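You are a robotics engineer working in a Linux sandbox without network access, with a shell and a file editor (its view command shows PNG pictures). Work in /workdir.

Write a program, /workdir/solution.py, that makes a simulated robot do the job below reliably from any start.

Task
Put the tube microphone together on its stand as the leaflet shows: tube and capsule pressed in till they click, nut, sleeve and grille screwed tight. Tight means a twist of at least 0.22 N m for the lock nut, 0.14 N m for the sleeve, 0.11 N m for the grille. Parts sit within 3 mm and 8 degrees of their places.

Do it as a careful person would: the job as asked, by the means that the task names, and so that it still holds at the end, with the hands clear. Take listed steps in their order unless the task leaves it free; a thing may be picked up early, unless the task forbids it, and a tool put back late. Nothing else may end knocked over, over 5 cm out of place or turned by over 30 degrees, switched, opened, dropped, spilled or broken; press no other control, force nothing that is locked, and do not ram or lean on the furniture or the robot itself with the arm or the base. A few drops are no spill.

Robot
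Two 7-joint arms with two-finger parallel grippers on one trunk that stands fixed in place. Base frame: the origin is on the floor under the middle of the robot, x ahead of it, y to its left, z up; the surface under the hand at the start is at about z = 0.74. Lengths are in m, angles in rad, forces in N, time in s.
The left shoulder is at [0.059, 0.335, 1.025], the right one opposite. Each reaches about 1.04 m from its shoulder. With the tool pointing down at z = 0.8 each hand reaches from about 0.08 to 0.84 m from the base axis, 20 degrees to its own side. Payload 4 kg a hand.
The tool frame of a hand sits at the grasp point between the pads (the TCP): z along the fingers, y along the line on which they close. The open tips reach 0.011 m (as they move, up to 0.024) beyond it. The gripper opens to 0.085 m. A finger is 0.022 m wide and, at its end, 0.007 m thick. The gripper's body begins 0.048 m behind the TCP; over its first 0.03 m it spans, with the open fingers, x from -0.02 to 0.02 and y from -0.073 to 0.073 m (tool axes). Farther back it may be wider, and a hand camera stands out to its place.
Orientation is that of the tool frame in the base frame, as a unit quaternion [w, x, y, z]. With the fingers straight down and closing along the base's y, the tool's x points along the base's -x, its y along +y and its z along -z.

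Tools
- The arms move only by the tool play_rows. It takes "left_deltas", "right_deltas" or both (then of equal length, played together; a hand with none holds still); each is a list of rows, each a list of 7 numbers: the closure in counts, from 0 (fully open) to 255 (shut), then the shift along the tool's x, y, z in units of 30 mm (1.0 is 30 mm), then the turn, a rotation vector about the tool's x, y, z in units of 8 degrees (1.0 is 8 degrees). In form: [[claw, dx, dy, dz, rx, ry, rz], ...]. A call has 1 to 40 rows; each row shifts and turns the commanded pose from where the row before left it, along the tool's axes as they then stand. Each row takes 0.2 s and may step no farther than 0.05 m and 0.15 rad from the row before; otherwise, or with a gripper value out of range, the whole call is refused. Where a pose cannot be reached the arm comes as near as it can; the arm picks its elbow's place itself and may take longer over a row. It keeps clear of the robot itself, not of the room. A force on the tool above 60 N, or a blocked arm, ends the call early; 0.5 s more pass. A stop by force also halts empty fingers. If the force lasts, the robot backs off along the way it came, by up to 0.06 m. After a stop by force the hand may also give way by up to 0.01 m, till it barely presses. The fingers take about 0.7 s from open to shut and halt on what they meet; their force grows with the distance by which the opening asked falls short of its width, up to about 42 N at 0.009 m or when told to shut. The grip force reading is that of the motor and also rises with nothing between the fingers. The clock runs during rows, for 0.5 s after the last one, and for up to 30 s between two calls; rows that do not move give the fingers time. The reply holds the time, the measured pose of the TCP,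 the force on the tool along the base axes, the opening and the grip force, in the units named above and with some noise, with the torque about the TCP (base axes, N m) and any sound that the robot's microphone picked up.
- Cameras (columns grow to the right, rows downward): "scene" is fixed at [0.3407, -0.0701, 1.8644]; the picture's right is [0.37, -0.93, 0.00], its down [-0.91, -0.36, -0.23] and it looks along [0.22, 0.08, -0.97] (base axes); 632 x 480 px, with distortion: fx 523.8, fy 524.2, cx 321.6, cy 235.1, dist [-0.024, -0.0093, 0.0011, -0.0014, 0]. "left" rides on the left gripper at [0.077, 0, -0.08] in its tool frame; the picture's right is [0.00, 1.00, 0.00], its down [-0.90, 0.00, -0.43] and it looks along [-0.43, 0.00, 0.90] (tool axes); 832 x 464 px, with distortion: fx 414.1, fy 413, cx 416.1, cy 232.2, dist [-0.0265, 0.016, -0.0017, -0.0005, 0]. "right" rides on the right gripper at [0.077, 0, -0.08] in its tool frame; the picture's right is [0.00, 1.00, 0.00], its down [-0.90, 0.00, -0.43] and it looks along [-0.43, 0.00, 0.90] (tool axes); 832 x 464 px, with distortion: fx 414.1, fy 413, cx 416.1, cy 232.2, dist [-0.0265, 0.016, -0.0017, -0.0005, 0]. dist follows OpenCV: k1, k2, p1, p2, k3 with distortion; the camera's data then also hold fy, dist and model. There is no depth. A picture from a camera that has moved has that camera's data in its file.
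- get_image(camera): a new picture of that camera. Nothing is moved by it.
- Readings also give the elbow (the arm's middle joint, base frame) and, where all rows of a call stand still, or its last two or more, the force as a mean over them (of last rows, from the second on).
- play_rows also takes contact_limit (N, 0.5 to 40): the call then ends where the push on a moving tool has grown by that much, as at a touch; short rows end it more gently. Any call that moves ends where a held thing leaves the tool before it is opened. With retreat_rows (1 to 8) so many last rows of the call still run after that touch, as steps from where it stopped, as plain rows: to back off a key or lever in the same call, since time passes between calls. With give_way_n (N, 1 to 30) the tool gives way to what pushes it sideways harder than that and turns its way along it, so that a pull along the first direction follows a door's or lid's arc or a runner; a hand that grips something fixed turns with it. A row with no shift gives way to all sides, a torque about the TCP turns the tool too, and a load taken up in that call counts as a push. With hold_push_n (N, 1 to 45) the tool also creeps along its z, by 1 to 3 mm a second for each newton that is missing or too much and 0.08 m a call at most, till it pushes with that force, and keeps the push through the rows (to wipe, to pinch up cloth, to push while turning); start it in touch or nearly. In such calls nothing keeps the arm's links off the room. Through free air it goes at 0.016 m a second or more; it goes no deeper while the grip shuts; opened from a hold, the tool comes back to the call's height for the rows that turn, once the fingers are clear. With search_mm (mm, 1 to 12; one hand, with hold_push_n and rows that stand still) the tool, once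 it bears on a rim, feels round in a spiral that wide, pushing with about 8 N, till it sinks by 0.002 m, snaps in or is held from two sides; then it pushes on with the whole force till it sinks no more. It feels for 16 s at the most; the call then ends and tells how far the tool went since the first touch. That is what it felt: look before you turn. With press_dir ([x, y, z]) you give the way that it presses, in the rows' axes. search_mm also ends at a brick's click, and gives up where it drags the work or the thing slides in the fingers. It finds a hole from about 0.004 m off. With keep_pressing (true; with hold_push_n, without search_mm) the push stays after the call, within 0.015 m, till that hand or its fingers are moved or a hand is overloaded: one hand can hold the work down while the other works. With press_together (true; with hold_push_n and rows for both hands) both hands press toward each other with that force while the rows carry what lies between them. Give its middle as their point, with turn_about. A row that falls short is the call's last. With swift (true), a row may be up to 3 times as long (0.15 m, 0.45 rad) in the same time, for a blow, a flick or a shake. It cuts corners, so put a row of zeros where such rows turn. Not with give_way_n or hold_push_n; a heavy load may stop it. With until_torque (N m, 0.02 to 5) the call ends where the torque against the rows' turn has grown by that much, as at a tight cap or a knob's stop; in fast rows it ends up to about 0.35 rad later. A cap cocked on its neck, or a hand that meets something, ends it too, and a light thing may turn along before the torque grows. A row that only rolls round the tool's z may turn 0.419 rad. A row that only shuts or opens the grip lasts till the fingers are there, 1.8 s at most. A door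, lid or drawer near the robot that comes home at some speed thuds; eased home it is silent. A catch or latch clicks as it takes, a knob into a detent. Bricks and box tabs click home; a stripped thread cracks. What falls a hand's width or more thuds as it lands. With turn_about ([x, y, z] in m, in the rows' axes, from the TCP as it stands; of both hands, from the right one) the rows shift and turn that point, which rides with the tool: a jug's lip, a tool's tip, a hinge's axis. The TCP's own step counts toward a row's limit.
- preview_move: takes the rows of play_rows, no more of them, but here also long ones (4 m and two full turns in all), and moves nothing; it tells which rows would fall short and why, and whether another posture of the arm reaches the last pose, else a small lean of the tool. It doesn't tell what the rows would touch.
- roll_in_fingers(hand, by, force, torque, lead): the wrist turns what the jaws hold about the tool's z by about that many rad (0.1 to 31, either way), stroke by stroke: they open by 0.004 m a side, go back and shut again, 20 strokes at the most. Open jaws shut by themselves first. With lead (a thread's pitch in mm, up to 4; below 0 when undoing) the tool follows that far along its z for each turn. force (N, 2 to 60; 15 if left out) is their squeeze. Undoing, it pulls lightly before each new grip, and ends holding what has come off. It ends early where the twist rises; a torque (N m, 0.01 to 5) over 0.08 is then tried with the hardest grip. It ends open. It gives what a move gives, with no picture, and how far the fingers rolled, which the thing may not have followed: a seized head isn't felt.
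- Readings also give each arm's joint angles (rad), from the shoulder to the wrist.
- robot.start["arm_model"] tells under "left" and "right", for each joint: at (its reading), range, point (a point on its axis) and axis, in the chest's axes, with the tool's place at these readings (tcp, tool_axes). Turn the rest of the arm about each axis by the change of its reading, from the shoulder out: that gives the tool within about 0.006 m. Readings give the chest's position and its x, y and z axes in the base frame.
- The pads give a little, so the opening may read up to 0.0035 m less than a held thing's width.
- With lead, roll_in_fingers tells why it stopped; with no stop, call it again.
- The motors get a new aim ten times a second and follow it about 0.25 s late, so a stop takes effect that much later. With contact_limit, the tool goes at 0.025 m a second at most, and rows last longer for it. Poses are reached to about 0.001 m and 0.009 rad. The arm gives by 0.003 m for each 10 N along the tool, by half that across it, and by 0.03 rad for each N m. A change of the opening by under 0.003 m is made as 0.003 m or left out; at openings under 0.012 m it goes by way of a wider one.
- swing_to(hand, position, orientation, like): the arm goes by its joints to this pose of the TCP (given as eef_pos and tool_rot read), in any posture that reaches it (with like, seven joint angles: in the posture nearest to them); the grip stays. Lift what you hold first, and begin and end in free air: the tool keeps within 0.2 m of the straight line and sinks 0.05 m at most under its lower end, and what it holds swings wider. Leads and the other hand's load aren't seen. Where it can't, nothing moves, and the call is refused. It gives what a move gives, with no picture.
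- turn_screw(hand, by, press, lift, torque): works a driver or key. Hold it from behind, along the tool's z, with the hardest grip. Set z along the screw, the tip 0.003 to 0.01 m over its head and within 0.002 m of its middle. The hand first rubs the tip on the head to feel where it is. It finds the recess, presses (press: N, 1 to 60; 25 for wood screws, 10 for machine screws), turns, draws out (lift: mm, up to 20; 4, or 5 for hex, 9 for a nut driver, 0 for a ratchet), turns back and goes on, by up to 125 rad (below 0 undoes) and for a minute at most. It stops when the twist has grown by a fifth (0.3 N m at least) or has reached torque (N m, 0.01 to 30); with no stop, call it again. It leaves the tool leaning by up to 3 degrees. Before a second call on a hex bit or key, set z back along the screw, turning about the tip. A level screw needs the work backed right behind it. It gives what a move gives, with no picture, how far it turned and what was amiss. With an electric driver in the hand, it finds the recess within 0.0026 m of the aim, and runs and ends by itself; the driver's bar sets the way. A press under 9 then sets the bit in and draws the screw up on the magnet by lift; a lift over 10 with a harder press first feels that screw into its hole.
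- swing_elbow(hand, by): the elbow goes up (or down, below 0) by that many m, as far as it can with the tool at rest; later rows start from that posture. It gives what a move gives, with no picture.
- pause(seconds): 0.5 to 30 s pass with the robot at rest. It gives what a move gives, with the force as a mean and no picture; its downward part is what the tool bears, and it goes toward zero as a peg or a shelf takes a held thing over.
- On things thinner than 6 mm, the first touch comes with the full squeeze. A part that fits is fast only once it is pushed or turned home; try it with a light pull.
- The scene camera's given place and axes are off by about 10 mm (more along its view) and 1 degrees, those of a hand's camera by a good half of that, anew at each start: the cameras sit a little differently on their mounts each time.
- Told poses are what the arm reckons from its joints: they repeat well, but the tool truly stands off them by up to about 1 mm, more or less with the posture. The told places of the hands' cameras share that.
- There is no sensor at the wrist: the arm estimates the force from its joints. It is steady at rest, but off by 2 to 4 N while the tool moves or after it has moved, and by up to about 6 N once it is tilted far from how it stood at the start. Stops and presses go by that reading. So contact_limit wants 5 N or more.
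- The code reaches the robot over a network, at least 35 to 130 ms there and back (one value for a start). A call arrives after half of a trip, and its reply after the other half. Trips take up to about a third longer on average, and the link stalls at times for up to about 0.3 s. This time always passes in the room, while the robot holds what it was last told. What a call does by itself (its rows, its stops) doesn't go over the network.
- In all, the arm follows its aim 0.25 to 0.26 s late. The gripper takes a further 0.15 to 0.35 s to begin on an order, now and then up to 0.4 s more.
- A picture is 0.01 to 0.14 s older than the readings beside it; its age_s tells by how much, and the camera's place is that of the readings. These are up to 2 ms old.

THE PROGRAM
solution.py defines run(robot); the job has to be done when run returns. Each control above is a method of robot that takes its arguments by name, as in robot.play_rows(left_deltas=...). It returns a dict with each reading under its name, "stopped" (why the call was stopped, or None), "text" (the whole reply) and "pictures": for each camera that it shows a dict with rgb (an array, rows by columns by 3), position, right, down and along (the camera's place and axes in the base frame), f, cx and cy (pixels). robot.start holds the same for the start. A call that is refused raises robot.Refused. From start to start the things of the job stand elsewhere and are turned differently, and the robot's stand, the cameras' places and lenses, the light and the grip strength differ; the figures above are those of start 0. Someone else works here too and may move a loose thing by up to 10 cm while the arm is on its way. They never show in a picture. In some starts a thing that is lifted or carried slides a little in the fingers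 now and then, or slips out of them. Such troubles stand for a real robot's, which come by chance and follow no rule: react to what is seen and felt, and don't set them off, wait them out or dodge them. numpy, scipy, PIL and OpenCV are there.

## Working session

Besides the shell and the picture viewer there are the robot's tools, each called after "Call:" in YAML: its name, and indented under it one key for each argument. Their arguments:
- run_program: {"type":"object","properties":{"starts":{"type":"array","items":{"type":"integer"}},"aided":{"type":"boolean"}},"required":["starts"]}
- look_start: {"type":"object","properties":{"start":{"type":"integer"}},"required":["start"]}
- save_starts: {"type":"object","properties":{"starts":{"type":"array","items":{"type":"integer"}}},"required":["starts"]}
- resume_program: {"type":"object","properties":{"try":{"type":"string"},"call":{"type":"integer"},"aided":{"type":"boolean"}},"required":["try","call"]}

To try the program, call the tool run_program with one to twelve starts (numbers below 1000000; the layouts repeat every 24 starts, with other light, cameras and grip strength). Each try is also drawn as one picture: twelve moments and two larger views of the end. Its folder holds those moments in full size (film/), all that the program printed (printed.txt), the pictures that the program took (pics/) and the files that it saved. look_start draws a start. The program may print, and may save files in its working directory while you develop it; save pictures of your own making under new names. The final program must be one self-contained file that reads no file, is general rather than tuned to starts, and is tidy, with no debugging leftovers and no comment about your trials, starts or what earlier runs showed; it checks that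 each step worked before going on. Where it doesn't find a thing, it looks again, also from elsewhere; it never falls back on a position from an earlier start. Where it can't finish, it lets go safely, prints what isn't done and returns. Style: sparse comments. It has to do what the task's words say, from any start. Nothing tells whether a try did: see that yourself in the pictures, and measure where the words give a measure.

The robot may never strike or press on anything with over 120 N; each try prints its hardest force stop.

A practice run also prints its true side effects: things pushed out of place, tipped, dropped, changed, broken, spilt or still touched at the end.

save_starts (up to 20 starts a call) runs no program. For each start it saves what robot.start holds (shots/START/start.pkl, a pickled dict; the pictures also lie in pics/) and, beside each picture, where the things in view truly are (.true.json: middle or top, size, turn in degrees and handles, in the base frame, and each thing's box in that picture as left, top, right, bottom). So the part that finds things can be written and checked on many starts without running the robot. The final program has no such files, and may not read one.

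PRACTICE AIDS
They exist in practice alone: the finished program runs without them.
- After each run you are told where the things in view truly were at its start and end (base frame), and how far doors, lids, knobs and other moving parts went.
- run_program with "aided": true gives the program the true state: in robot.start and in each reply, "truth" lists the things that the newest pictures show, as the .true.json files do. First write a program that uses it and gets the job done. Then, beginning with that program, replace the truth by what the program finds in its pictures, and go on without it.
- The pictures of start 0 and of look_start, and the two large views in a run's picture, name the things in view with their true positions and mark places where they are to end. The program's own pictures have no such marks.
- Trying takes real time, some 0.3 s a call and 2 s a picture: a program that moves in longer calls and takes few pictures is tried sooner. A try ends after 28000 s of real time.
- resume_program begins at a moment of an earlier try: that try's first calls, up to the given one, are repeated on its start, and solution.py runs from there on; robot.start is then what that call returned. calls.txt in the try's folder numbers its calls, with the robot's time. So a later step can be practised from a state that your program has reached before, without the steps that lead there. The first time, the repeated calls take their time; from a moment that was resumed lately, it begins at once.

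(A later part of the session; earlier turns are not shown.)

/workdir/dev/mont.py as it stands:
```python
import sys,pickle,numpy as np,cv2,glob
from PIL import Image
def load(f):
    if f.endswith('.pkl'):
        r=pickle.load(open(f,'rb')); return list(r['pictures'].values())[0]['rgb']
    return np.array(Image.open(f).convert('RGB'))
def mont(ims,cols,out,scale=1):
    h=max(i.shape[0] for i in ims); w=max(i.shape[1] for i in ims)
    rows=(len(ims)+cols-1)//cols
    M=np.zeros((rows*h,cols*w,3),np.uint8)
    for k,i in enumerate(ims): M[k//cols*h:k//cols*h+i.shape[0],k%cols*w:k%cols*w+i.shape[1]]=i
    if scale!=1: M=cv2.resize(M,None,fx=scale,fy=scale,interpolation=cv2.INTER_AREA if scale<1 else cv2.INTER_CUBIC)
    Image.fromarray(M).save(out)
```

```bash
cd /workdir && cat dev/wrap.py dev/exp4.py dev/seeds.py dev/build.py dev/common.py dev/ov.py dev/truth.py
```

```text
# ================= dev harness
import pickle, base64, time as _time, os
np.set_printoptions(suppress=True, linewidth=200, precision=4)
class Spy:
    def __init__(self, robot, n=0):
        self._r = robot; self.start = robot.start; self.Refused = robot.Refused; self.n = n; self.f = open('log.txt', 'w'); self.loud = False
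    def __getattr__(self, name):
        def call(**k):
            short = {a: (f'{len(b)} rows claw {b[-1][0]:.0f} sum {np.sum(b,0)[1:].round(2)}' if a.endswith('deltas') else np.round(b, 3).tolist() if isinstance(b, list) else b) for a, b in k.items() if a != 'like'}
            try: r = getattr(self._r, name)(**k)
            except self.Refused as e:
                self.f.write(f'REFUSED {name} {short} {e}\n'); self.f.flush(); raise
            self.n += 1
            h = k.get('hand') or ('left' if 'left_deltas' in k else 'right' if 'right_deltas' in k else None)
            line = f'#{self.n} {name} ' + ' '.join(f'{b}' if a.endswith('deltas') or a in ('hand', 'camera') else f'{a}={b}' for a, b in short.items() if name != 'swing_to' or a == 'hand')
            if 'time' in r: line += f' t={r["time"]}'
            if h: line += f' pos={r[h+"_eef_pos"]} F={r[h+"_wrist_force"]} T={r[h+"_wrist_torque"]} w={r[h+"_gripper_width"]} g={r[h+"_gripper_force"]}'
            extra = [l for l in r['text'].split('\n') if l and not l.startswith(('left_', 'right_', 'time:', 'chest')) and 'joints allow' not in l] if name != 'get_image' else []
            other = {a: b for a, b in r.items() if not a.startswith(('left_', 'right_', 'chest')) and a not in ('time', 'text', 'pictures', 'taken', 'truth', 'stopped') and 'joints allow' not in a and b}
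            line += f' | {extra} {list(other)}' if extra or other else ''
            self.f.write(line + '\n'); self.f.flush()
            if self.loud: print(line)
            return r
        return call
def say(*a):
    print(*a); SPY.f.write('  ' + ' '.join(map(str, a)) + '\n'); SPY.f.flush()
def show(p): return f'{(p[:3,3]/MM).round(1)} z={p[:3,2].round(3)} hx={heading(p[:3,0])/DEG:.1f}'
def overlay(tag, views, items, others=Solids(), size=480):
    ims = []
    for v in views:
        im = (255*(np.clip(v.rgb, 0, 255)/255.)**0.6).astype(np.uint8)
        U = [v.outline(s, p, others)[1] for s, p in items]; allu = np.vstack(U)
        if len(allu) == 0: allu = np.array([[0, 0], v.size])
        c = (allu.min(0)+allu.max(0))/2; r = (allu.max(0)-allu.min(0)).max()/2*1.1+12; zoom = size/2/r; o = c-r
        im = cv2.warpAffine(im, np.array([[zoom, 0, -o[0]*zoom], [0, zoom, -o[1]*zoom]]), (size, size), flags=cv2.INTER_CUBIC)
        for u in U:
            for a in u: cv2.circle(im, tuple(int(t) for t in np.round((a-o)*zoom*16)), 10, (0, 255, 0), -1, cv2.LINE_AA, 4)
        cv2.putText(im, f'{SPY.n} {tag}', (4, 16), 0, 0.55, (255, 255, 0), 1, cv2.LINE_AA)
        ims.append(im)
    overlay.k += 1
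    cv2.imwrite(f'ov_{SPY.n:03d}_{overlay.k:03d}_{tag}.jpg', ims[-1][..., ::-1])
overlay.k = 0
_fit = Job.fit
def fit(self, name, pose, views, *a, **k):
    new, sup = _fit(self, name, pose, views, *a, **k)
    SPY.f.write(f'  fit {name} {show(new)} moved {((new[:3,3]-pose[:3,3])/MM).round(2)} {apart(new,pose)[1]/DEG:.1f} sup {sup:.2f}\n')
    overlay(name, views[-1:], [(self.bench.shape(name), new)], self.bench.screens(name))
    return new, sup
Job.fit = fit
def checkpoint(job, tag, **more):
    job.hands[0].call('pause', seconds=0.5)
    keep = lambda d: {k: v for k, v in d.items() if k not in ('robot', 'other', 'reading', 'hands', 'bench', 'chain')}
    pickle.dump(dict(job=keep(vars(job)), bench=vars(job.bench), hands=[keep(vars(h)) for h in job.hands], chains=[vars(h.chain) for h in job.hands], n=SPY.n, more=more), open(f'state_{SPY.n:03d}_{tag}.pkl', 'wb'))
    say(f'checkpoint {tag} at call {SPY.n}')
def restore(robot):
    global SPY
    s = pickle.loads(base64.b64decode(STATE)); SPY = Spy(robot, s['n'])
    job = Job.__new__(Job); vars(job).update(s['job']); job.robot = SPY; job.bench = Bench(); vars(job.bench).update(s['bench']); job.hands = []
    for d, c in zip(s['hands'], s['chains']):
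        h = Hand.__new__(Hand); vars(h).update(d); h.robot = SPY; h.reading = robot.start; 'aim' in d or h.lose_aim(); h.chain = Chain.__new__(Chain); vars(h.chain).update(c); job.hands.append(h)
    job.hands[0].other, job.hands[1].other = job.hands[::-1]
    job.more = s['more']
    return job
def begin(robot):
    global SPY
    if STATE: return restore(robot)
    SPY = Spy(robot); return Job(SPY)
def truth(job, *names, cam='scene'):
    r = job.robot.get_image(camera=cam)
    say('TRUTH', *[f"{t['name']} {t['centre']} yaw {t['yaw']} tilt {t['tilt']} ft {t.get('foot_top_z')};" for t in (r.get('truth') or {} if isinstance(r.get('truth'), list) else (r.get('truth') or {}).get('things', [])) if any(n in t['name'] for n in names)])
def inbase(job, hand): return show(inv(job.bench.poses['base']) @ hand.pose @ hand.held)
def seed(job, s, leaf):
    for n, t in TRUTH[s].items(): job.bench.poses[n] = truth_pose(t)
    job.bench.poses['leaflet'] = _P(leaf, .095, .74)
def orient(job, name):
    B = job.bench; mid = apply(B.poses[name], Z * PARTS[name].length / 2); hand = job.hands[int(mid[1] < 0)]
    hand.grip(OPEN); v = job.look(hand, cheapest(rate_looks(hand, B, mid, 0.22, (0, 15, 30), (name,))))
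    B.poses[name], s = seek(SHAPES[name], turned_about(B.poses[name], mid, np.arange(72) * 5 * DEG), [v], grid(0.004, 0.001), B.screens(name))
    job.fit_loose(name, [v], MM)
TN = {v: k for k, v in NAMES.items()}
def press(job, hand, force, search=4):
    down = (-hand.pose[2, :3]).tolist()
    r = hand.play([np.zeros(6)] * 3, hold_push_n=force, press_dir=down, **({'search_mm': search} if search else {}))
    say('pressed', force, inbase(job, hand), hand.read('wrist_force'), [l for l in r['text'].split('\n') if not l.startswith(('left_', 'right_', 'time', 'chest')) and 'joints' not in l])
def seen(job, hand, name):
    hand.grip(OPEN); v = hand.picture()
    p, s = job.fit(name, job.bench.pose(name), [v], (.0005, .0005, .003, .01, .01, .02), reaches=(8, 6, 4, 3, 2, 1.5))
    say('seen', name, show(inv(job.bench.poses['base']) @ p), round(s, 2)); truth(job, TN[name], 'base', cam=hand.side)
SCREW = {'nut': (56 + 3, 0.3), 'sleeve': (75 + 9 + 45, 0.2), 'grille': (153 + 8 + 15, 0.17)}
def screw(job, name):
    B = job.bench; part = PARTS[name]; hand = job.hands[0]; z, torque = SCREW[name]
    at = lambda a: B.poses['base'] @ frame((part.seat[0, 3], 0, z * MM)) @ spin(Z, a) @ frame(axes=DOWN) @ frame(-Z * fingertip(2 * part.radius))
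    tools = np.array([at(a) for a in ROUND]); paths = np.stack([backed(tools, 0.07), tools], 1)
    cost, q = hand.rate(paths, B.hulls()); k = cost.argmin()
    hand.grip(OPEN); job.go(hand, paths[k, 0], q[k]); v = hand.picture(); job.fit_loose('base', [v], 3 * MM)
    hand.grip(2 * part.radius + 0.012); hand.slide(at(ROUND[k]), contact_limit=8); hand.move(at(ROUND[k]), within=0.6 * MM)
    checkpoint(job, 'screw_' + name)
    for k in range(6):
        r = hand.call('roll_in_fingers', hand='left', by=20, force=20, torque=torque, lead=1.25); hand.lose_aim(); hand.claw = int(255 * (1 - hand.width / OPEN))
        say('rolled', r.get('fingers rolled'), r.get('strokes'), r['stopped'], hand.pose[2, 3]); truth(job, TN[name], 'base', 'body', cam='left')
        if r['stopped']: break
    hand.move(backed(hand.pose, 0.07))
def run(robot):
    job = begin(robot); B = job.bench
    if not STATE:
        seed(job, 18, 0.785)
        for hand in job.hands[::-1]:
            views, sup = job.calibrate(hand)
            say(hand.side, show(hand.mount), show(B.poses['base']), sup)
        for name in ('tube', 'grille', 'sleeve', 'capsule'): orient(job, name)
        checkpoint(job, 'cal')
    for name in PARTS:
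        if name in B.fitted: continue
        rise = PARTS[name].sinks + 0.04
        cost, hand, lean, pick, place = plan_transfer(job.hands, B, name, B.poses[name], B.seat(name), rise)
        say('==', name, round(cost, 2), hand.side, round(lean / DEG))
        job.pick(hand, name, pick, 0.003 if name == 'ring' else 0.006)
        say('held', show(hand.held), hand.width)
        tool = job.hover(hand, name, place, rise)
        say('held', show(hand.held), hand.width)
        checkpoint(job, 'hover_' + name, tool=tool, opening=place.opening, side=hand.side)
        press(job, hand, 6 if name == 'ring' else 10)
        if name in ('tube', 'capsule'):
            for f in (20, 30): press(job, hand, f, 0)
        job.release(hand, name, place.opening)
        seen(job, hand, name)
        if name in SCREW: screw(job, name); seen(job, job.hands[0], name)
        checkpoint(job, 'done_' + name)
NAMES={'stand base':'base','rubber ring':'ring','shock mount':'mount','microphone body':'body','pop filter':'filter','lock nut':'nut','vacuum tube':'tube','sleeve':'sleeve','capsule':'capsule','grille':'grille','parts holder':'holder'}
def _P(x,y,z,yaw=0): return frame((x,y,z),turn(Z*yaw*DEG))
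def truth_pose(t,flip=0):
    n=NAMES[t['name']]; x,y,z=t['centre']; a=t['yaw']
    if n=='base': return _P(x,y,TABLE,a+90)@frame(-X*DISC*MM)
    if n=='mount': return _P(x,y,TABLE,a+90)@frame(-X*MOUNT_MID*MM)
    if n=='filter': return _P(x,y,0.744,a+90)
    if n=='holder': return _P(x,y,TABLE,a+90)@frame(X*70*MM)
    if t['tilt']<45: return _P(x,y,TABLE,a)
    return _P(x,y,z,a+LYAW+180*flip)@spin(Y,90*DEG)@frame(-Z*PARTS[n].length/2)
MOUNT_MID=16; LYAW=0
def truth_poses(s):
    import json
    out={}
    for c in ['scene','left','right']:
        for t in json.load(open(f'/workdir/shots/{s%24}/pics/000_{c}.true.json'))['things']:
            if t['name'] in NAMES: out[NAMES[t['name']]]=t
    return out

TRUTH={0: {'base': {'name': 'stand base', 'centre': [0.68, 0.024, 0.768], 'yaw': 169.0, 'tilt': 0}, 'ring': {'name': 'rubber ring', 'centre': [0.588, 0.286, 0.745], 'yaw': -42.0, 'tilt': 0}, 'mount': {'name': 'shock mount', 'centre': [0.708, 0.333, 0.751], 'yaw': -118.0, 'tilt': 0}, 'body': {'name': 'microphone body', 'centre': [0.872, 0.446, 0.763], 'yaw': 77.0, 'tilt': 0}, 'filter': {'name': 'pop filter', 'centre': [0.763, -0.168, 0.851], 'yaw': -94.0, 'tilt': 0}, 'nut': {'name': 'lock nut', 'centre': [0.572, 0.17, 0.749], 'yaw': 61.0, 'tilt': 0}, 'tube': {'name': 'vacuum tube', 'centre': [0.52, -0.154, 0.75], 'yaw': 16.0, 'tilt': 90}, 'sleeve': {'name': 'sleeve', 'centre': [0.694, -0.308, 0.763], 'yaw': 126.0, 'tilt': 90}, 'capsule': {'name': 'capsule', 'centre': [0.541, -0.2, 0.752], 'yaw': -109.0, 'tilt': 90}, 'grille': {'name': 'grille', 'centre': [0.524, 0.059, 0.763], 'yaw': 101.0, 'tilt': 90}}, 1: {'base': {'name': 'stand base', 'centre': [0.695, 0.139, 0.768], 'yaw': 81.0, 'tilt': 0}, 'ring': {'name': 'rubber ring', 'centre': [0.55, 0.178, 0.745], 'yaw': 110.0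, 'tilt': 0}, 'mount': {'name': 'shock mount', 'centre': [0.786, 0.406, 0.751], 'yaw': -6.0, 'tilt': 0}, 'body': {'name': 'microphone body', 'centre': [0.471, 0.329, 0.763], 'yaw': -135.0, 'tilt': 0}, 'filter': {'name': 'pop filter', 'centre': [0.752, -0.196, 0.851], 'yaw': -94.0, 'tilt': 0}, 'nut': {'name': 'lock nut', 'centre': [0.641, 0.371, 0.749], 'yaw': 136.0, 'tilt': 0}, 'tube': {'name': 'vacuum tube', 'centre': [0.673, -0.064, 0.75], 'yaw': 106.0, 'tilt': 90}, 'sleeve': {'name': 'sleeve', 'centre': [0.523, -0.024, 0.763], 'yaw': -100.0, 'tilt': 90}, 'capsule': {'name': 'capsule', 'centre': [0.691, -0.128, 0.752], 'yaw': -175.0, 'tilt': 90}, 'grille': {'name': 'grille', 'centre': [0.516, -0.161, 0.763], 'yaw': 160.0, 'tilt': 90}, 'holder': {'name': 'parts holder', 'centre': [0.683, -0.192, 0.752], 'yaw': -94.0, 'tilt': 0}}, 2: {'base': {'name': 'stand base', 'centre': [0.514, 0.235, 0.768], 'yaw': 13.0, 'tilt': 0}, 'ring': {'name': 'rubber ring', 'centre': [0.667, 0.164, 0.745], 'yaw': 130.0, 'tilt': 0}, 'mount': {'name': 'shock mount', 'centre': [0.706, 0.321, 0.751], 'yaw': 91.0, 'tilt': 0}, 'body': {'name': 'microphone body', 'centre': [0.634, 0.458, 0.763], 'yaw': -159.0, 'tilt': 0}, 'filter': {'name': 'pop filter', 'centre': [0.698, -0.111, 0.851], 'yaw': -97.0, 'tilt': 0}, 'nut': {'name': 'lock nut', 'centre': [0.725, 0.087, 0.749], 'yaw': -62.0, 'tilt': 0}, 'tube': {'name': 'vacuum tube', 'centre': [0.531, -0.041, 0.75], 'yaw': -17.0, 'tilt': 90}, 'sleeve': {'name': 'sleeve', 'centre': [0.658, -0.006, 0.763], 'yaw': 0.0, 'tilt': 90}, 'capsule': {'name': 'capsule', 'centre': [0.464, -0.045, 0.752], 'yaw': 45.0, 'tilt': 90}, 'grille': {'name': 'grille', 'centre': [0.493, -0.237, 0.763], 'yaw': 123.0, 'tilt': 90}, 'holder': {'name': 'parts holder', 'centre': [0.628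, -0.103, 0.752], 'yaw': -97.0, 'tilt': 0}}, 3: {'base': {'name': 'stand base', 'centre': [0.686, 0.169, 0.768], 'yaw': -75.0, 'tilt': 0}, 'ring': {'name': 'rubber ring', 'centre': [0.523, 0.139, 0.745], 'yaw': -86.0, 'tilt': 0}, 'mount': {'name': 'shock mount', 'centre': [0.72, 0.38, 0.751], 'yaw': 72.0, 'tilt': 0}, 'body': {'name': 'microphone body', 'centre': [0.55, 0.329, 0.763], 'yaw': 99.0, 'tilt': 0}, 'filter': {'name': 'pop filter', 'centre': [0.774, -0.084, 0.851], 'yaw': -80.0, 'tilt': 0}, 'nut': {'name': 'lock nut', 'centre': [0.51, 0.203, 0.749], 'yaw': -56.0, 'tilt': 0}, 'tube': {'name': 'vacuum tube', 'centre': [0.629, 0.018, 0.75], 'yaw': 45.0, 'tilt': 90}, 'sleeve': {'name': 'sleeve', 'centre': [0.429, 0.057, 0.763], 'yaw': -38.0, 'tilt': 90}, 'capsule': {'name': 'capsule', 'centre': [0.528, 0.095, 0.752], 'yaw': -177.0, 'tilt': 90}, 'grille': {'name': 'grille', 'centre': [0.644, -0.249, 0.763], 'yaw': -39.0, 'tilt': 90}}, 4: {'base': {'name': 'stand base', 'centre': [0.541, 0.026, 0.768], 'yaw': -176.0, 'tilt': 0}, 'ring': {'name': 'rubber ring', 'centre': [0.618, 0.513, 0.745], 'yaw': 1.0, 'tilt': 0}, 'mount': {'name': 'shock mount', 'centre': [0.589, 0.364, 0.751], 'yaw': 70.0, 'tilt': 0}, 'body': {'name': 'microphone body', 'centre': [0.796, 0.426, 0.763], 'yaw': -152.0, 'tilt': 0}, 'filter': {'name': 'pop filter', 'centre': [0.717, -0.184, 0.851], 'yaw': -87.0, 'tilt': 0}, 'nut': {'name': 'lock nut', 'centre': [0.598, 0.26, 0.749], 'yaw': -26.0, 'tilt': 0}, 'tube': {'name': 'vacuum tube', 'centre': [0.605, -0.119, 0.75], 'yaw': -154.0, 'tilt': 90}, 'sleeve': {'name': 'sleeve', 'centre': [0.735, 0.145, 0.763], 'yaw': -65.0, 'tilt': 90}, 'capsule': {'name': 'capsule', 'centre': [0.599, -0.266, 0.752], 'yaw': 52.0, 'tilt': 90}, 'grille': {'name': 'grille',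 'centre': [0.722, -0.056, 0.763], 'yaw': -40.0, 'tilt': 90}, 'holder': {'name': 'parts holder', 'centre': [0.648, -0.187, 0.752], 'yaw': -87.0, 'tilt': 0}}, 5: {'base': {'name': 'stand base', 'centre': [0.71, 0.147, 0.768], 'yaw': 95.0, 'tilt': 0}, 'ring': {'name': 'rubber ring', 'centre': [0.73, 0.342, 0.745], 'yaw': 74.0, 'tilt': 0}, 'mount': {'name': 'shock mount', 'centre': [0.486, 0.39, 0.751], 'yaw': -53.0, 'tilt': 0}, 'body': {'name': 'microphone body', 'centre': [0.535, 0.221, 0.763], 'yaw': 131.0, 'tilt': 0}, 'filter': {'name': 'pop filter', 'centre': [0.861, -0.139, 0.851],< truncated 7609 characters > 0}, 'filter': {'name': 'pop filter', 'centre': [0.775, -0.25, 0.851], 'yaw': -114.0, 'tilt': 0}, 'nut': {'name': 'lock nut', 'centre': [0.753, 0.229, 0.749], 'yaw': 79.0, 'tilt': 0}, 'tube': {'name': 'vacuum tube', 'centre': [0.551, -0.022, 0.75], 'yaw': 113.0, 'tilt': 90}, 'sleeve': {'name': 'sleeve', 'centre': [0.676, -0.092, 0.763], 'yaw': -128.0, 'tilt': 90}, 'capsule': {'name': 'capsule', 'centre': [0.54, -0.176, 0.752], 'yaw': -32.0, 'tilt': 90}, 'grille': {'name': 'grille', 'centre': [0.557, 0.23, 0.763], 'yaw': 150.0, 'tilt': 90}, 'holder': {'name': 'parts holder', 'centre': [0.711, -0.221, 0.752], 'yaw': -114.0, 'tilt': 0}}, 14: {'base': {'name': 'stand base', 'centre': [0.586, 0.088, 0.768], 'yaw': 6.0, 'tilt': 0}, 'ring': {'name': 'rubber ring', 'centre': [0.609, 0.369, 0.745], 'yaw': -19.0, 'tilt': 0}, 'mount': {'name': 'shock mount', 'centre': [0.729, 0.331, 0.751], 'yaw': -167.0, 'tilt': 0}, 'body': {'name': 'microphone body', 'centre': [0.379, 0.166, 0.763], 'yaw': 123.0, 'tilt': 0}, 'filter': {'name': 'pop filter', 'centre': [0.75, -0.18, 0.851], 'yaw': -90.0, 'tilt': 0}, 'nut': {'name': 'lock nut', 'centre': [0.728, 0.449, 0.749], 'yaw': 35.0, 'tilt':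 0}, 'tube': {'name': 'vacuum tube', 'centre': [0.684, -0.09, 0.75], 'yaw': 161.0, 'tilt': 90}, 'sleeve': {'name': 'sleeve', 'centre': [0.754, -0.318, 0.763], 'yaw': -77.0, 'tilt': 90}, 'capsule': {'name': 'capsule', 'centre': [0.686, -0.129, 0.752], 'yaw': -23.0, 'tilt': 90}, 'grille': {'name': 'grille', 'centre': [0.76, -0.028, 0.763], 'yaw': -100.0, 'tilt': 90}, 'holder': {'name': 'parts holder', 'centre': [0.68, -0.18, 0.752], 'yaw': -90.0, 'tilt': 0}}, 15: {'base': {'name': 'stand base', 'centre': [0.639, 0.243, 0.768], 'yaw': -97.0, 'tilt': 0}, 'ring': {'name': 'rubber ring', 'centre': [0.491, 0.268, 0.745], 'yaw': 63.0, 'tilt': 0}, 'mount': {'name': 'shock mount', 'centre': [0.458, 0.467, 0.751], 'yaw': -35.0, 'tilt': 0}, 'body': {'name': 'microphone body', 'centre': [0.783, 0.535, 0.763], 'yaw': -159.0, 'tilt': 0}, 'filter': {'name': 'pop filter', 'centre': [0.775, -0.096, 0.851], 'yaw': -99.0, 'tilt': 0}, 'nut': {'name': 'lock nut', 'centre': [0.696, 0.422, 0.749], 'yaw': -112.0, 'tilt': 0}, 'tube': {'name': 'vacuum tube', 'centre': [0.635, 0.055, 0.75], 'yaw': 84.0, 'tilt': 90}, 'sleeve': {'name': 'sleeve', 'centre': [0.441, 0.195, 0.763], 'yaw': 24.0, 'tilt': 90}, 'capsule': {'name': 'capsule', 'centre': [0.559, -0.014, 0.752], 'yaw': 5.0, 'tilt': 90}, 'grille': {'name': 'grille', 'centre': [0.524, 0.085, 0.763], 'yaw': -104.0, 'tilt': 90}}, 16: {'base': {'name': 'stand base', 'centre': [0.485, 0.032, 0.768], 'yaw': -155.0, 'tilt': 0}, 'ring': {'name': 'rubber ring', 'centre': [0.825, 0.426, 0.745], 'yaw': -106.0, 'tilt': 0}, 'mount': {'name': 'shock mount', 'centre': [0.393, 0.314, 0.751], 'yaw': -177.0, 'tilt': 0}, 'body': {'name': 'microphone body', 'centre': [0.652, 0.382, 0.763], 'yaw': -85.0, 'tilt': 0}, 'filter': {'name': 'pop filter', 'centre': [0.727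, -0.156, 0.851], 'yaw': -85.0, 'tilt': 0}, 'nut': {'name': 'lock nut', 'centre': [0.542, 0.266, 0.749], 'yaw': 39.0, 'tilt': 0}, 'tube': {'name': 'vacuum tube', 'centre': [0.608, -0.221, 0.75], 'yaw': -124.0, 'tilt': 90}, 'sleeve': {'name': 'sleeve', 'centre': [0.732, -0.304, 0.763], 'yaw': -101.0, 'tilt': 90}, 'capsule': {'name': 'capsule', 'centre': [0.461, -0.204, 0.752], 'yaw': -84.0, 'tilt': 90}, 'grille': {'name': 'grille', 'centre': [0.672, 0.159, 0.763], 'yaw': -50.0, 'tilt': 90}, 'holder': {'name': 'parts holder', 'centre': [0.658, -0.161, 0.752], 'yaw': -85.0, 'tilt': 0}}, 17: {'base': {'name': 'stand base', 'centre': [0.467, 0.146, 0.768], 'yaw': 148.0, 'tilt': 0}, 'ring': {'name': 'rubber ring', 'centre': [0.631, -0.035, 0.745], 'yaw': 156.0, 'tilt': 0}, 'mount': {'name': 'shock mount', 'centre': [0.725, 0.267, 0.751], 'yaw': -104.0, 'tilt': 0}, 'body': {'name': 'microphone body', 'centre': [0.785, 0.462, 0.763], 'yaw': -136.0, 'tilt': 0}, 'filter': {'name': 'pop filter', 'centre': [0.731, -0.119, 0.851], 'yaw': -92.0, 'tilt': 0}, 'nut': {'name': 'lock nut', 'centre': [0.55, 0.31, 0.749], 'yaw': 177.0, 'tilt': 0}, 'tube': {'name': 'vacuum tube', 'centre': [0.643, 0.103, 0.75], 'yaw': 6.0, 'tilt': 90}, 'sleeve': {'name': 'sleeve', 'centre': [0.724, 0.111, 0.763], 'yaw': 8.0, 'tilt': 90}, 'capsule': {'name': 'capsule', 'centre': [0.543, -0.037, 0.752], 'yaw': 19.0, 'tilt': 90}, 'grille': {'name': 'grille', 'centre': [0.411, -0.128, 0.763], 'yaw': -157.0, 'tilt': 90}}, 18: {'base': {'name': 'stand base', 'centre': [0.481, 0.147, 0.768], 'yaw': 90.0, 'tilt': 0}, 'ring': {'name': 'rubber ring', 'centre': [0.583, 0.336, 0.745], 'yaw': -36.0, 'tilt': 0}, 'mount': {'name': 'shock mount', 'centre': [0.707, 0.264, 0.751], 'yaw': -177.0, 'tilt': 0}, 'body': {'name': 'microphone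 body', 'centre': [0.722, 0.466, 0.763], 'yaw': 0.0, 'tilt': 0}, 'filter': {'name': 'pop filter', 'centre': [0.639, -0.171, 0.851], 'yaw': -77.0, 'tilt': 0}, 'nut': {'name': 'lock nut', 'centre': [0.492, 0.519, 0.749], 'yaw': 47.0, 'tilt': 0}, 'tube': {'name': 'vacuum tube', 'centre': [0.456, -0.269, 0.75], 'yaw': -164.0, 'tilt': 90}, 'sleeve': {'name': 'sleeve', 'centre': [0.632, 0.021, 0.763], 'yaw': -127.0, 'tilt': 90}, 'capsule': {'name': 'capsule', 'centre': [0.716, 0.095, 0.752], 'yaw': 42.0, 'tilt': 90}, 'grille': {'name': 'grille', 'centre': [0.44, -0.028, 0.763], 'yaw': 126.0, 'tilt': 90}, 'holder': {'name': 'parts holder', 'centre': [0.571, -0.187, 0.752], 'yaw': -77.0, 'tilt': 0}}, 19: {'base': {'name': 'stand base', 'centre': [0.646, 0.127, 0.768], 'yaw': -174.0, 'tilt': 0}, 'ring': {'name': 'rubber ring', 'centre': [0.388, 0.156, 0.745], 'yaw': -134.0, 'tilt': 0}, 'mount': {'name': 'shock mount', 'centre': [0.686, 0.33, 0.751], 'yaw': -99.0, 'tilt': 0}, 'body': {'name': 'microphone body', 'centre': [0.708, 0.526, 0.763], 'yaw': -109.0, 'tilt': 0}, 'filter': {'name': 'pop filter', 'centre': [0.7, -0.13, 0.851], 'yaw': -90.0, 'tilt': 0}, 'nut': {'name': 'lock nut', 'centre': [0.656, 0.459, 0.749], 'yaw': -117.0, 'tilt': 0}, 'tube': {'name': 'vacuum tube', 'centre': [0.462, 0.014, 0.75], 'yaw': 120.0, 'tilt': 90}, 'sleeve': {'name': 'sleeve', 'centre': [0.597, -0.254, 0.763], 'yaw': -140.0, 'tilt': 90}, 'capsule': {'name': 'capsule', 'centre': [0.529, -0.069, 0.752], 'yaw': -27.0, 'tilt': 90}, 'grille': {'name': 'grille', 'centre': [0.432, 0.228, 0.763], 'yaw': -1.0, 'tilt': 90}, 'holder': {'name': 'parts holder', 'centre': [0.63, -0.13, 0.752], 'yaw': -90.0, 'tilt': 0}}, 20: {'base': {'name': 'stand base', 'centre': [0.521, 0.209, 0.768], 'yaw': -88.0, 'tilt':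 0}, 'ring': {'name': 'rubber ring', 'centre': [0.592, 0.389, 0.745], 'yaw': -58.0, 'tilt': 0}, 'mount': {'name': 'shock mount', 'centre': [0.752, 0.281, 0.751], 'yaw': -26.0, 'tilt': 0}, 'body': {'name': 'microphone body', 'centre': [0.723, 0.399, 0.763], 'yaw': -10.0, 'tilt': 0}, 'filter': {'name': 'pop filter', 'centre': [0.822, -0.123, 0.851], 'yaw': -105.0, 'tilt': 0}, 'nut': {'name': 'lock nut', 'centre': [0.427, 0.366, 0.749], 'yaw': -20.0, 'tilt': 0}, 'tube': {'name': 'vacuum tube', 'centre': [0.6, 0.044, 0.75], 'yaw': 69.0, 'tilt': 90}, 'sleeve': {'name': 'sleeve', 'centre': [0.688, 0.144, 0.763], 'yaw': -80.0, 'tilt': 90}, 'capsule': {'name': 'capsule', 'centre': [0.68, -0.03, 0.752], 'yaw': 67.0, 'tilt': 90}, 'grille': {'name': 'grille', 'centre': [0.532, 0.048, 0.763], 'yaw': 105.0, 'tilt': 90}}, 21: {'base': {'name': 'stand base', 'centre': [0.489, 0.108, 0.768], 'yaw': -98.0, 'tilt': 0}, 'ring': {'name': 'rubber ring', 'centre': [0.646, 0.142, 0.745], 'yaw': -135.0, 'tilt': 0}, 'mount': {'name': 'shock mount', 'centre': [0.711, 0.309, 0.751], 'yaw': 11.0, 'tilt': 0}, 'body': {'name': 'microphone body', 'centre': [0.585, 0.406, 0.763], 'yaw': 62.0, 'tilt': 0}, 'filter': {'name': 'pop filter', 'centre': [0.758, -0.163, 0.851], 'yaw': -101.0, 'tilt': 0}, 'nut': {'name': 'lock nut', 'centre': [0.666, 0.5, 0.749], 'yaw': -85.0, 'tilt': 0}, 'tube': {'name': 'vacuum tube', 'centre': [0.517, -0.109, 0.75], 'yaw': -18.0, 'tilt': 90}, 'sleeve': {'name': 'sleeve', 'centre': [0.75, 0.007, 0.763], 'yaw': -179.0, 'tilt': 90}, 'capsule': {'name': 'capsule', 'centre': [0.515, -0.046, 0.752], 'yaw': -15.0, 'tilt': 90}, 'grille': {'name': 'grille', 'centre': [0.767, -0.276, 0.763], 'yaw': 51.0, 'tilt': 90}, 'holder': {'name': 'parts holder', 'centre': [0.689, -0.15, 0.752],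 'yaw': -101.0, 'tilt': 0}}, 22: {'base': {'name': 'stand base', 'centre': [0.7, 0.07, 0.768], 'yaw': -82.0, 'tilt': 0}, 'ring': {'name': 'rubber ring', 'centre': [0.588, 0.216, 0.745], 'yaw': 178.0, 'tilt': 0}, 'mount': {'name': 'shock mount', 'centre': [0.539, 0.39, 0.751], 'yaw': -120.0, 'tilt': 0}, 'body': {'name': 'microphone body', 'centre': [0.703, 0.356, 0.763], 'yaw': 47.0, 'tilt': 0}, 'filter': {'name': 'pop filter', 'centre': [0.73, -0.177, 0.851], 'yaw': -84.0, 'tilt': 0}, 'nut': {'name': 'lock nut', 'centre': [0.68, 0.435, 0.749], 'yaw': 179.0, 'tilt': 0}, 'tube': {'name': 'vacuum tube', 'centre': [0.582, -0.129, 0.751], 'yaw': 79.0, 'tilt': 90}, 'sleeve': {'name': 'sleeve', 'centre': [0.488, -0.016, 0.763], 'yaw': -14.0, 'tilt': 90}, 'capsule': {'name': 'capsule', 'centre': [0.672, -0.266, 0.752], 'yaw': -106.0, 'tilt': 90}, 'grille': {'name': 'grille', 'centre': [0.513, 0.173, 0.763], 'yaw': -136.0, 'tilt': 90}, 'holder': {'name': 'parts holder', 'centre': [0.661, -0.185, 0.752], 'yaw': -84.0, 'tilt': 0}}, 23: {'base': {'name': 'stand base', 'centre': [0.672, 0.106, 0.768], 'yaw': -86.0, 'tilt': 0}, 'ring': {'name': 'rubber ring', 'centre': [0.451, 0.192, 0.745], 'yaw': 119.0, 'tilt': 0}, 'mount': {'name': 'shock mount', 'centre': [0.668, 0.403, 0.751], 'yaw': -63.0, 'tilt': 0}, 'body': {'name': 'microphone body', 'centre': [0.717, 0.267, 0.763], 'yaw': -31.0, 'tilt': 0}, 'filter': {'name': 'pop filter', 'centre': [0.639, -0.153, 0.851], 'yaw': -83.0, 'tilt': 0}, 'nut': {'name': 'lock nut', 'centre': [0.412, 0.085, 0.749], 'yaw': 155.0, 'tilt': 0}, 'tube': {'name': 'vacuum tube', 'centre': [0.597, -0.091, 0.75], 'yaw': 40.0, 'tilt': 90}, 'sleeve': {'name': 'sleeve', 'centre': [0.494, 0.042, 0.763], 'yaw': 166.0, 'tilt': 90}, 'capsule': {'name': 'capsule',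 'centre': [0.415, -0.105, 0.752], 'yaw': -117.0, 'tilt': 90}, 'grille': {'name': 'grille', 'centre': [0.738, -0.052, 0.763], 'yaw': 153.0, 'tilt': 90}, 'holder': {'name': 'parts holder', 'centre': [0.57, -0.161, 0.752], 'yaw': -83.0, 'tilt': 0}}}
import sys,glob,base64
src=''.join(open(f).read() for f in sorted(glob.glob('/workdir/src/*.py')))
if len(sys.argv)>1:
    st=[a for a in sys.argv[1:] if a.endswith('.pkl')]
    src+=f'\nSTATE={base64.b64encode(open(st[0],"rb").read()) if st else None!r}\n'+open('/workdir/dev/wrap.py').read()
    for a in sys.argv[1:]:
        if a.endswith('.py'): src+='\n'+open(a).read()
compile(src,'solution.py','exec')
open('/workdir/solution.py','w').write(src)
import glob,pickle,sys,os,time,json
for _f in sorted(glob.glob('/workdir/src/*.py')): exec(compile(open(_f).read(),_f,'exec'))
sys.path.insert(0,'/workdir/dev')
from mont import mont
np.set_printoptions(suppress=True,linewidth=200,precision=4)
def oldviews(d,h):
    x=np.load(d+'/he.npy'); out=[]
    for f in sorted(glob.glob(f'{d}/snap*{h}.pkl')):
        l,r=pickle.load(open(f,'rb')); v=View(r['pictures'][h],nudge(x)); v.reading=l; v.raw=r['pictures'][h]['rgb']; out.append(v)
    return out
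def draw(v,items,crop=None,zoom=3,size=None,others=Solids()):
    im=(255*(np.clip(v.rgb,0,255)/255.)**0.6).astype(np.uint8)
    U=[v.outline(s,p,others)[1] for s,p in items]
    allu=np.vstack(U+[np.zeros((0,2))])
    if crop is None: 
        if len(allu)==0: allu=np.array([[0,0],v.size])
        c=(allu.min(0)+allu.max(0))/2; r=(allu.max(0)-allu.min(0)).max()/2*1.1+8; crop=(c[0]-r,c[1]-r,2*r,2*r)
    if size: zoom=size/crop[2]
    A=np.array([[zoom,0,-crop[0]*zoom],[0,zoom,-crop[1]*zoom]],float)
    im=cv2.warpAffine(im,A,(int(round(crop[2]*zoom)),int(round(crop[3]*zoom))),flags=cv2.INTER_CUBIC)
    for k,u in enumerate(U):
        for a in u: cv2.circle(im,tuple(int(t) for t in np.round((a-crop[:2])*zoom*16)),12,[(0,255,0),(255,0,255),(0,255,255),(255,255,0)][k%4],-1,cv2.LINE_AA,4)
    return im
def P(x,y,z,yaw=0): return frame((x,y,z),turn(Z*yaw*DEG))
def lying(name,x,y,yaw,r,mid): return P(x,y,TABLE+r*MM,yaw)@spin(Y,90*DEG)@frame((0,0,-mid*MM))
from PIL import Image
def rundir(r): return glob.glob(f'/workdir/runs/{r}*')[0]
def runview(r,n,mount=np.eye(4),cam=None):
    f=glob.glob(f'{rundir(r)}/pics/{n:03d}_{cam or "*"}.png')[0]; d=json.load(open(f[:-3]+'json')); d['rgb']=np.array(Image.open(f).convert('RGB'))
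    v=View(d,mount); v.tool=v.told@inv(CAMERA); v.raw=d['rgb']; return v
def state(r,tag): return pickle.load(open(glob.glob(f'{rundir(r)}/state_*{tag}.pkl')[-1],'rb'))
def show(p): return f'{(p[:3,3]/MM).round(2)} z={p[:3,2].round(3)} hx={heading(p[:3,0])/DEG:.1f}'
def runview(r,n,mount=np.eye(4),cam=None):
    d=rundir(r); calls=[int(l.split()[0][1:]) for l in open(d+'/log.txt') if l.startswith('#') and 'get_image' in l]
    F=sorted(f for f in glob.glob(d+'/pics/*.png') if not os.path.basename(f).startswith('000_')); F.sort(key=lambda f:int(os.path.basename(f).split('_')[0]))
    f=F[len(F)-len(calls)+calls.index(n)]; d=json.load(open(f[:-3]+'json')); d['rgb']=np.array(Image.open(f).convert('RGB'))
    v=View(d,mount); v.tool=v.told@inv(CAMERA); v.raw=d['rgb']; return v
import sys,glob; sys.path.insert(0,'/workdir/dev')
from mont import *
d=glob.glob(f'/workdir/runs/{sys.argv[1]}*')[0]; lo=int(sys.argv[2]) if len(sys.argv)>2 else 0; hi=int(sys.argv[3]) if len(sys.argv)>3 else 9999
pat=sys.argv[4] if len(sys.argv)>4 else ''
F=[f for f in glob.glob(d+'/ov_*.jpg') if lo<=int(f.split('/')[-1].split('_')[1])<=hi and pat in f.split('/')[-1]]
F.sort(key=lambda f:[int(x) for x in f.split('/')[-1].split('_')[1:3]])
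n=len(F); cols=min(n,4 if n<=12 else 6); print(n)
mont([load(f) for f in F],cols,'/workdir/pics/a.png',1 if cols<=4 else 0.66)
NAMES={'stand base':'base','rubber ring':'ring','shock mount':'mount','microphone body':'body','pop filter':'filter','lock nut':'nut','vacuum tube':'tube','sleeve':'sleeve','capsule':'capsule','grille':'grille','parts holder':'holder'}
def _P(x,y,z,yaw=0): return frame((x,y,z),turn(Z*yaw*DEG))
def truth_pose(t,flip=0):
    n=NAMES[t['name']]; x,y,z=t['centre']; a=t['yaw']
    if n=='base': return _P(x,y,TABLE,a+90)@frame(-X*DISC*MM)
    if n=='mount': return _P(x,y,TABLE,a+90)@frame(-X*MOUNT_MID*MM)
    if n=='filter': return _P(x,y,0.744,a+90)
    if n=='holder': return _P(x,y,TABLE,a+90)@frame(X*70*MM)
    if t['tilt']<45: return _P(x,y,TABLE,a)
    return _P(x,y,z,a+LYAW+180*flip)@spin(Y,90*DEG)@frame(-Z*PARTS[n].length/2)
MOUNT_MID=16; LYAW=0
def truth_poses(s):
    import json
    out={}
    for c in ['scene','left','right']:
        for t in json.load(open(f'/workdir/shots/{s%24}/pics/000_{c}.true.json'))['things']:
            if t['name'] in NAMES: out[NAMES[t['name']]]=t
    return out
```

```bash
cd /workdir && sed -n '/== body/,$p' runs/012_start18/log.txt | cut -c1-330 | head -70; python3 dev/ov.py 012 105 135
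```

```text
  == body 1.24 left -10
#111 swing_to left t=366.0 pos=[0.7167, 0.4498, 0.8678] F=[-0.1, -0.9, -0.4] T=[0.1, -0.01, -0.03] w=0.0852 g=0.1
#112 get_image left
  fit body [722.4 466.4 740.2] z=[ 0. -0.  1.] hx=0.0 moved [0.4  0.38 0.18] 0.0 sup 0.26
#113 play_rows 2 rows claw 0 sum [-0.02 -0.01  1.33 -0.    0.    0.  ] t=367.4 pos=[0.7194, 0.4572, 0.8277] F=[-0.8, -2.0, 0.2] T=[0.15, 0.0, 0.0] w=0.0852 g=0.0
#114 get_image left
  fit body [722.5 466.4 740.1] z=[0. 0. 1.] hx=0.0 moved [ 0.1   0.01 -0.05] 0.0 sup 0.25
#115 play_rows 1 rows claw 45 sum [0. 0. 0. 0. 0. 0.] t=368.8 pos=[0.7194, 0.4568, 0.828] F=[-0.8, -1.9, 0.1] T=[0.15, -0.01, 0.0] w=0.0704 g=0.2
#116 play_rows 3 rows claw 45 sum [-0.   -0.    1.34 -0.    0.    0.  ] contact_limit=8 t=371.0 pos=[0.7207, 0.4638, 0.7882] F=[-0.5, -0.8, -0.8] T=[-0.03, -0.03, 0.01] w=0.0704 g=0.1
#117 play_rows 1 rows claw 45 sum [-0. -0.  0. -0. -0. -0.] t=371.8 pos=[0.7206, 0.4635, 0.7883] F=[-0.8, -0.8, -0.8] T=[-0.03, -0.07, 0.0] w=0.0704 g=0.1
#118 play_rows 1 rows claw 135 sum [0. 0. 0. 0. 0. 0.] t=373.6 pos=[0.7206, 0.4635, 0.7884] F=[-0.7, -0.9, -0.9] T=[0.0, -0.05, 0.0] w=0.0456 g=25.4
#119 play_rows 5 rows claw 135 sum [-0.28  0.01 -1.62  0.02 -0.02  0.02] t=375.2 pos=[0.7201, 0.4635, 0.8387] F=[0.1, -1.3, -2.4] T=[0.13, 0.1, -0.19] w=0.0456 g=24.9
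  held [ 5.9  0.1 47.7] z=[-0.177 -0.002 -0.984] hx=-104.9 0.0456
#120 swing_to left t=378.0 pos=[0.4932, 0.1449, 0.8901] F=[1.1, -0.2, -3.0] T=[0.06, 0.28, -0.03] w=0.0452 g=22.9
#121 get_image left
  fit body [496.4 147.8 838.8] z=[0.026 0.021 0.999] hx=-29.3 moved [ 0.49  0.67 -3.07] 1.8 sup 0.20
  fit base [495.3 147.8 739.7] z=[-0.  0.  1.] hx=-179.9 moved [-0.31 -0.58 -0.09] 0.2 sup 0.29
#122 play_rows 3 rows claw 135 sum [ 0.24  0.02  0.83  0.02 -0.24 -0.  ] t=379.6 pos=[0.4906, 0.1443, 0.8635] F=[-0.5, -1.2, -2.4] T=[0.15, 0.03, 0.08] w=0.0452 g=23.2
#123 get_image left
  fit body [494.9 148.5 811.7] z=[0.005 0.004 1.   ] hx=-29.7 moved [ 0.29  0.16 -0.77] 0.4 sup 0.19
  fit base [495.3 147.7 739.8] z=[-0.  0.  1.] hx=-179.9 moved [-0.04 -0.02  0.14] 0.1 sup 0.27
#124 play_rows 1 rows claw 135 sum [ 0.08  0.    0.26 -0.01 -0.05  0.  ] t=380.9 pos=[0.4904, 0.1436, 0.8557] F=[1.0, -0.5, -1.7] T=[0.04, 0.22, 0.09] w=0.0452 g=23.7
  held [ 5.5  0.1 51.7] z=[-0.213 -0.002 -0.977] hx=-104.8 0.0452
#125 pause seconds=0.5 t=382.0
  checkpoint hover_body at call 125
#126 play_rows 3 rows claw 135 sum [0. 0. 0. 0. 0. 0.] hold_push_n=10 press_dir=[0.208, 0.003, 0.978] search_mm=4 t=394.9 pos=[0.4953, 0.1491, 0.8453] F=[0.5, -0.9, -1.8] T=[0.17, -0.04, 0.1] w=0.0452 g=23.7 | ['the left tool went since the first touch: [0.0046, 0.0054, -0.0064]', 'stopped in row 3 (left hand): it sank and bears
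  pressed 10 [-6.1 -5.1 53.6] z=[ 0.025 -0.015  1.   ] hx=152.2 [ 0.5 -0.9 -1.8] ['the left tool went since the first touch: [0.0046, 0.0054, -0.0064]', 'stopped in row 3 (left hand): it sank and bears again, or is held from two sides; the commanded pose is now the measured one']
#127 play_rows 1 rows claw 75 sum [0. 0. 0. 0. 0. 0.] t=396.0 pos=[0.4954, 0.149, 0.8455] F=[-0.3, -1.4, 0.0] T=[0.2, -0.05, 0.1] w=0.0608 g=0.1
#128 play_rows 3 rows claw 75 sum [-0.   -0.   -1.67  0.    0.    0.  ] t=397.2 pos=[0.4866, 0.1416, 0.8938] F=[0.5, -0.7, -1.9] T=[0.14, 0.09, 0.01] w=0.0608 g=0.1
#129 play_rows 1 rows claw 0 sum [0. 0. 0. 0. 0. 0.] t=398.4 pos=[0.4868, 0.1417, 0.8938] F=[0.4, -0.7, -2.4] T=[0.18, 0.05, 0.0] w=0.0852 g=0.1
#130 get_image left
  fit body [495.5 147.6 775.8] z=[0.002 0.    1.   ] hx=-179.9 moved [ 0.2  -0.12 -3.02] 0.1 sup 0.09
  seen body [-0.2  0.1 36. ] z=[-0.002 -0.     1.   ] hx=0.0 0.09
#131 get_image left
  TRUTH stand base [0.482, 0.147, 0.768] yaw 90.0 tilt 0 ft [0.74, 0.796]; microphone body [0.498, 0.151, 0.816] yaw -32.0 tilt 17 ft [0.787, 0.845];
#132 pause seconds=0.5 t=399.7
  checkpoint done_body at call 132
  == tube 4.32 right 90
#133 swing_to left t=403.5 pos=[0.2683, 0.5198, 1.1001] F=[0.8, -1.3, -1.9] T=[0.2, 0.15, -0.01] w=0.0852 g=0.1
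#134 swing_to right t=413.6 pos=[0.454, -0.2609, 0.8451] F=[-0.2, -0.7, 0.0] T=[0.09, -0.02, 0.03] w=0.0852 g=0.0
#135 get_image right
  fit tube [ 465.6 -296.2  749.9] z=[-0.303  0.953 -0.002] hx=-139.3 moved [ 0.33  0.06 -1.09] 2.1 sup 0.11
#136 play_rows 3 rows claw 0 sum [-0.12  0.02  1.33 -0.    0.25 -0.1 ] t=415.0 pos=[0.4561, -0.2654, 0.8057] F=[-0.5, -0.2, 0.8] T=[0.04, -0.08, -0.05] w=0.0852 g=0.0
#137 get_image right
  fit tube [ 465.6 -296.3  748.8] z=[-0.304  0.952  0.033] hx=124.8 moved [ 0.05 -0.04 -1.15] 2.0 sup 0.11
#138 play_rows 1 rows claw 168 sum [0. 0. 0. 0. 0. 0.] t=416.9 pos=[0.456, -0.2654, 0.8057] F=[-0.7, -0.2, 0.7] T=[0.03, -0.09, -0.05] w=0.0296 g=0.1
#139 play_rows 3 rows claw 168 sum [-0.04 -0.    1.33  0.    0.25 -0.01] contact_limit=8 t=419.0 pos=[0.4563, -0.2662, 0.766] F=[-0.1, 0.4, -0.8] T=[-0.11, -0.02, -0.05] w=0.0296 g=0.0
#140 play_rows 1 rows claw 168 sum [-0.  0.  0.  0. -0.  0.] t=419.8 pos=[0.4564, -0.266, 0.766] F=[0.0, 0.4, -0.7] T=[-0.11, -0.01, -0.05] w=0.0296 g=0.0
#141 play_rows 1 rows claw 210 sum [0. 0. 0. 0. 0. 0.] t=421.0 pos=[0.4563, -0.266, 0.7662] F=[-0.5, -0.6, -1.4] T=[0.01, -0.08, -0.03] w=0.0204 g=25.3
#142 play_rows 5 rows claw 210 sum [ 0.06  0.   -1.68 -0.03 -0.    0.02] t=422.5 pos=[0.456, -0.2666, 0.8164] F=[0.1, -0.7, -1.9] T=[0.01, 0.02, -0.11] w=0.0204 g=25.6
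  held [-33.    0.1  16.7] z=[ 1.    -0.003 -0.001] hx=-88.0 0.0204
#143 swing_to right t=424.9 pos=[0.4662, -0.1554, 0.8386] F=[1.3, -1.1, 0.3] T=[0.08, 0.16, -0.03] w=0.0204 g=25.3
REFUSED swing_to {'hand': 'right', 'position': [0.489, 0.107, 0.893], 'orientation': [-0.375, 0.572, 0.474, 0.555]} it found no way there; nothing moved
9
```

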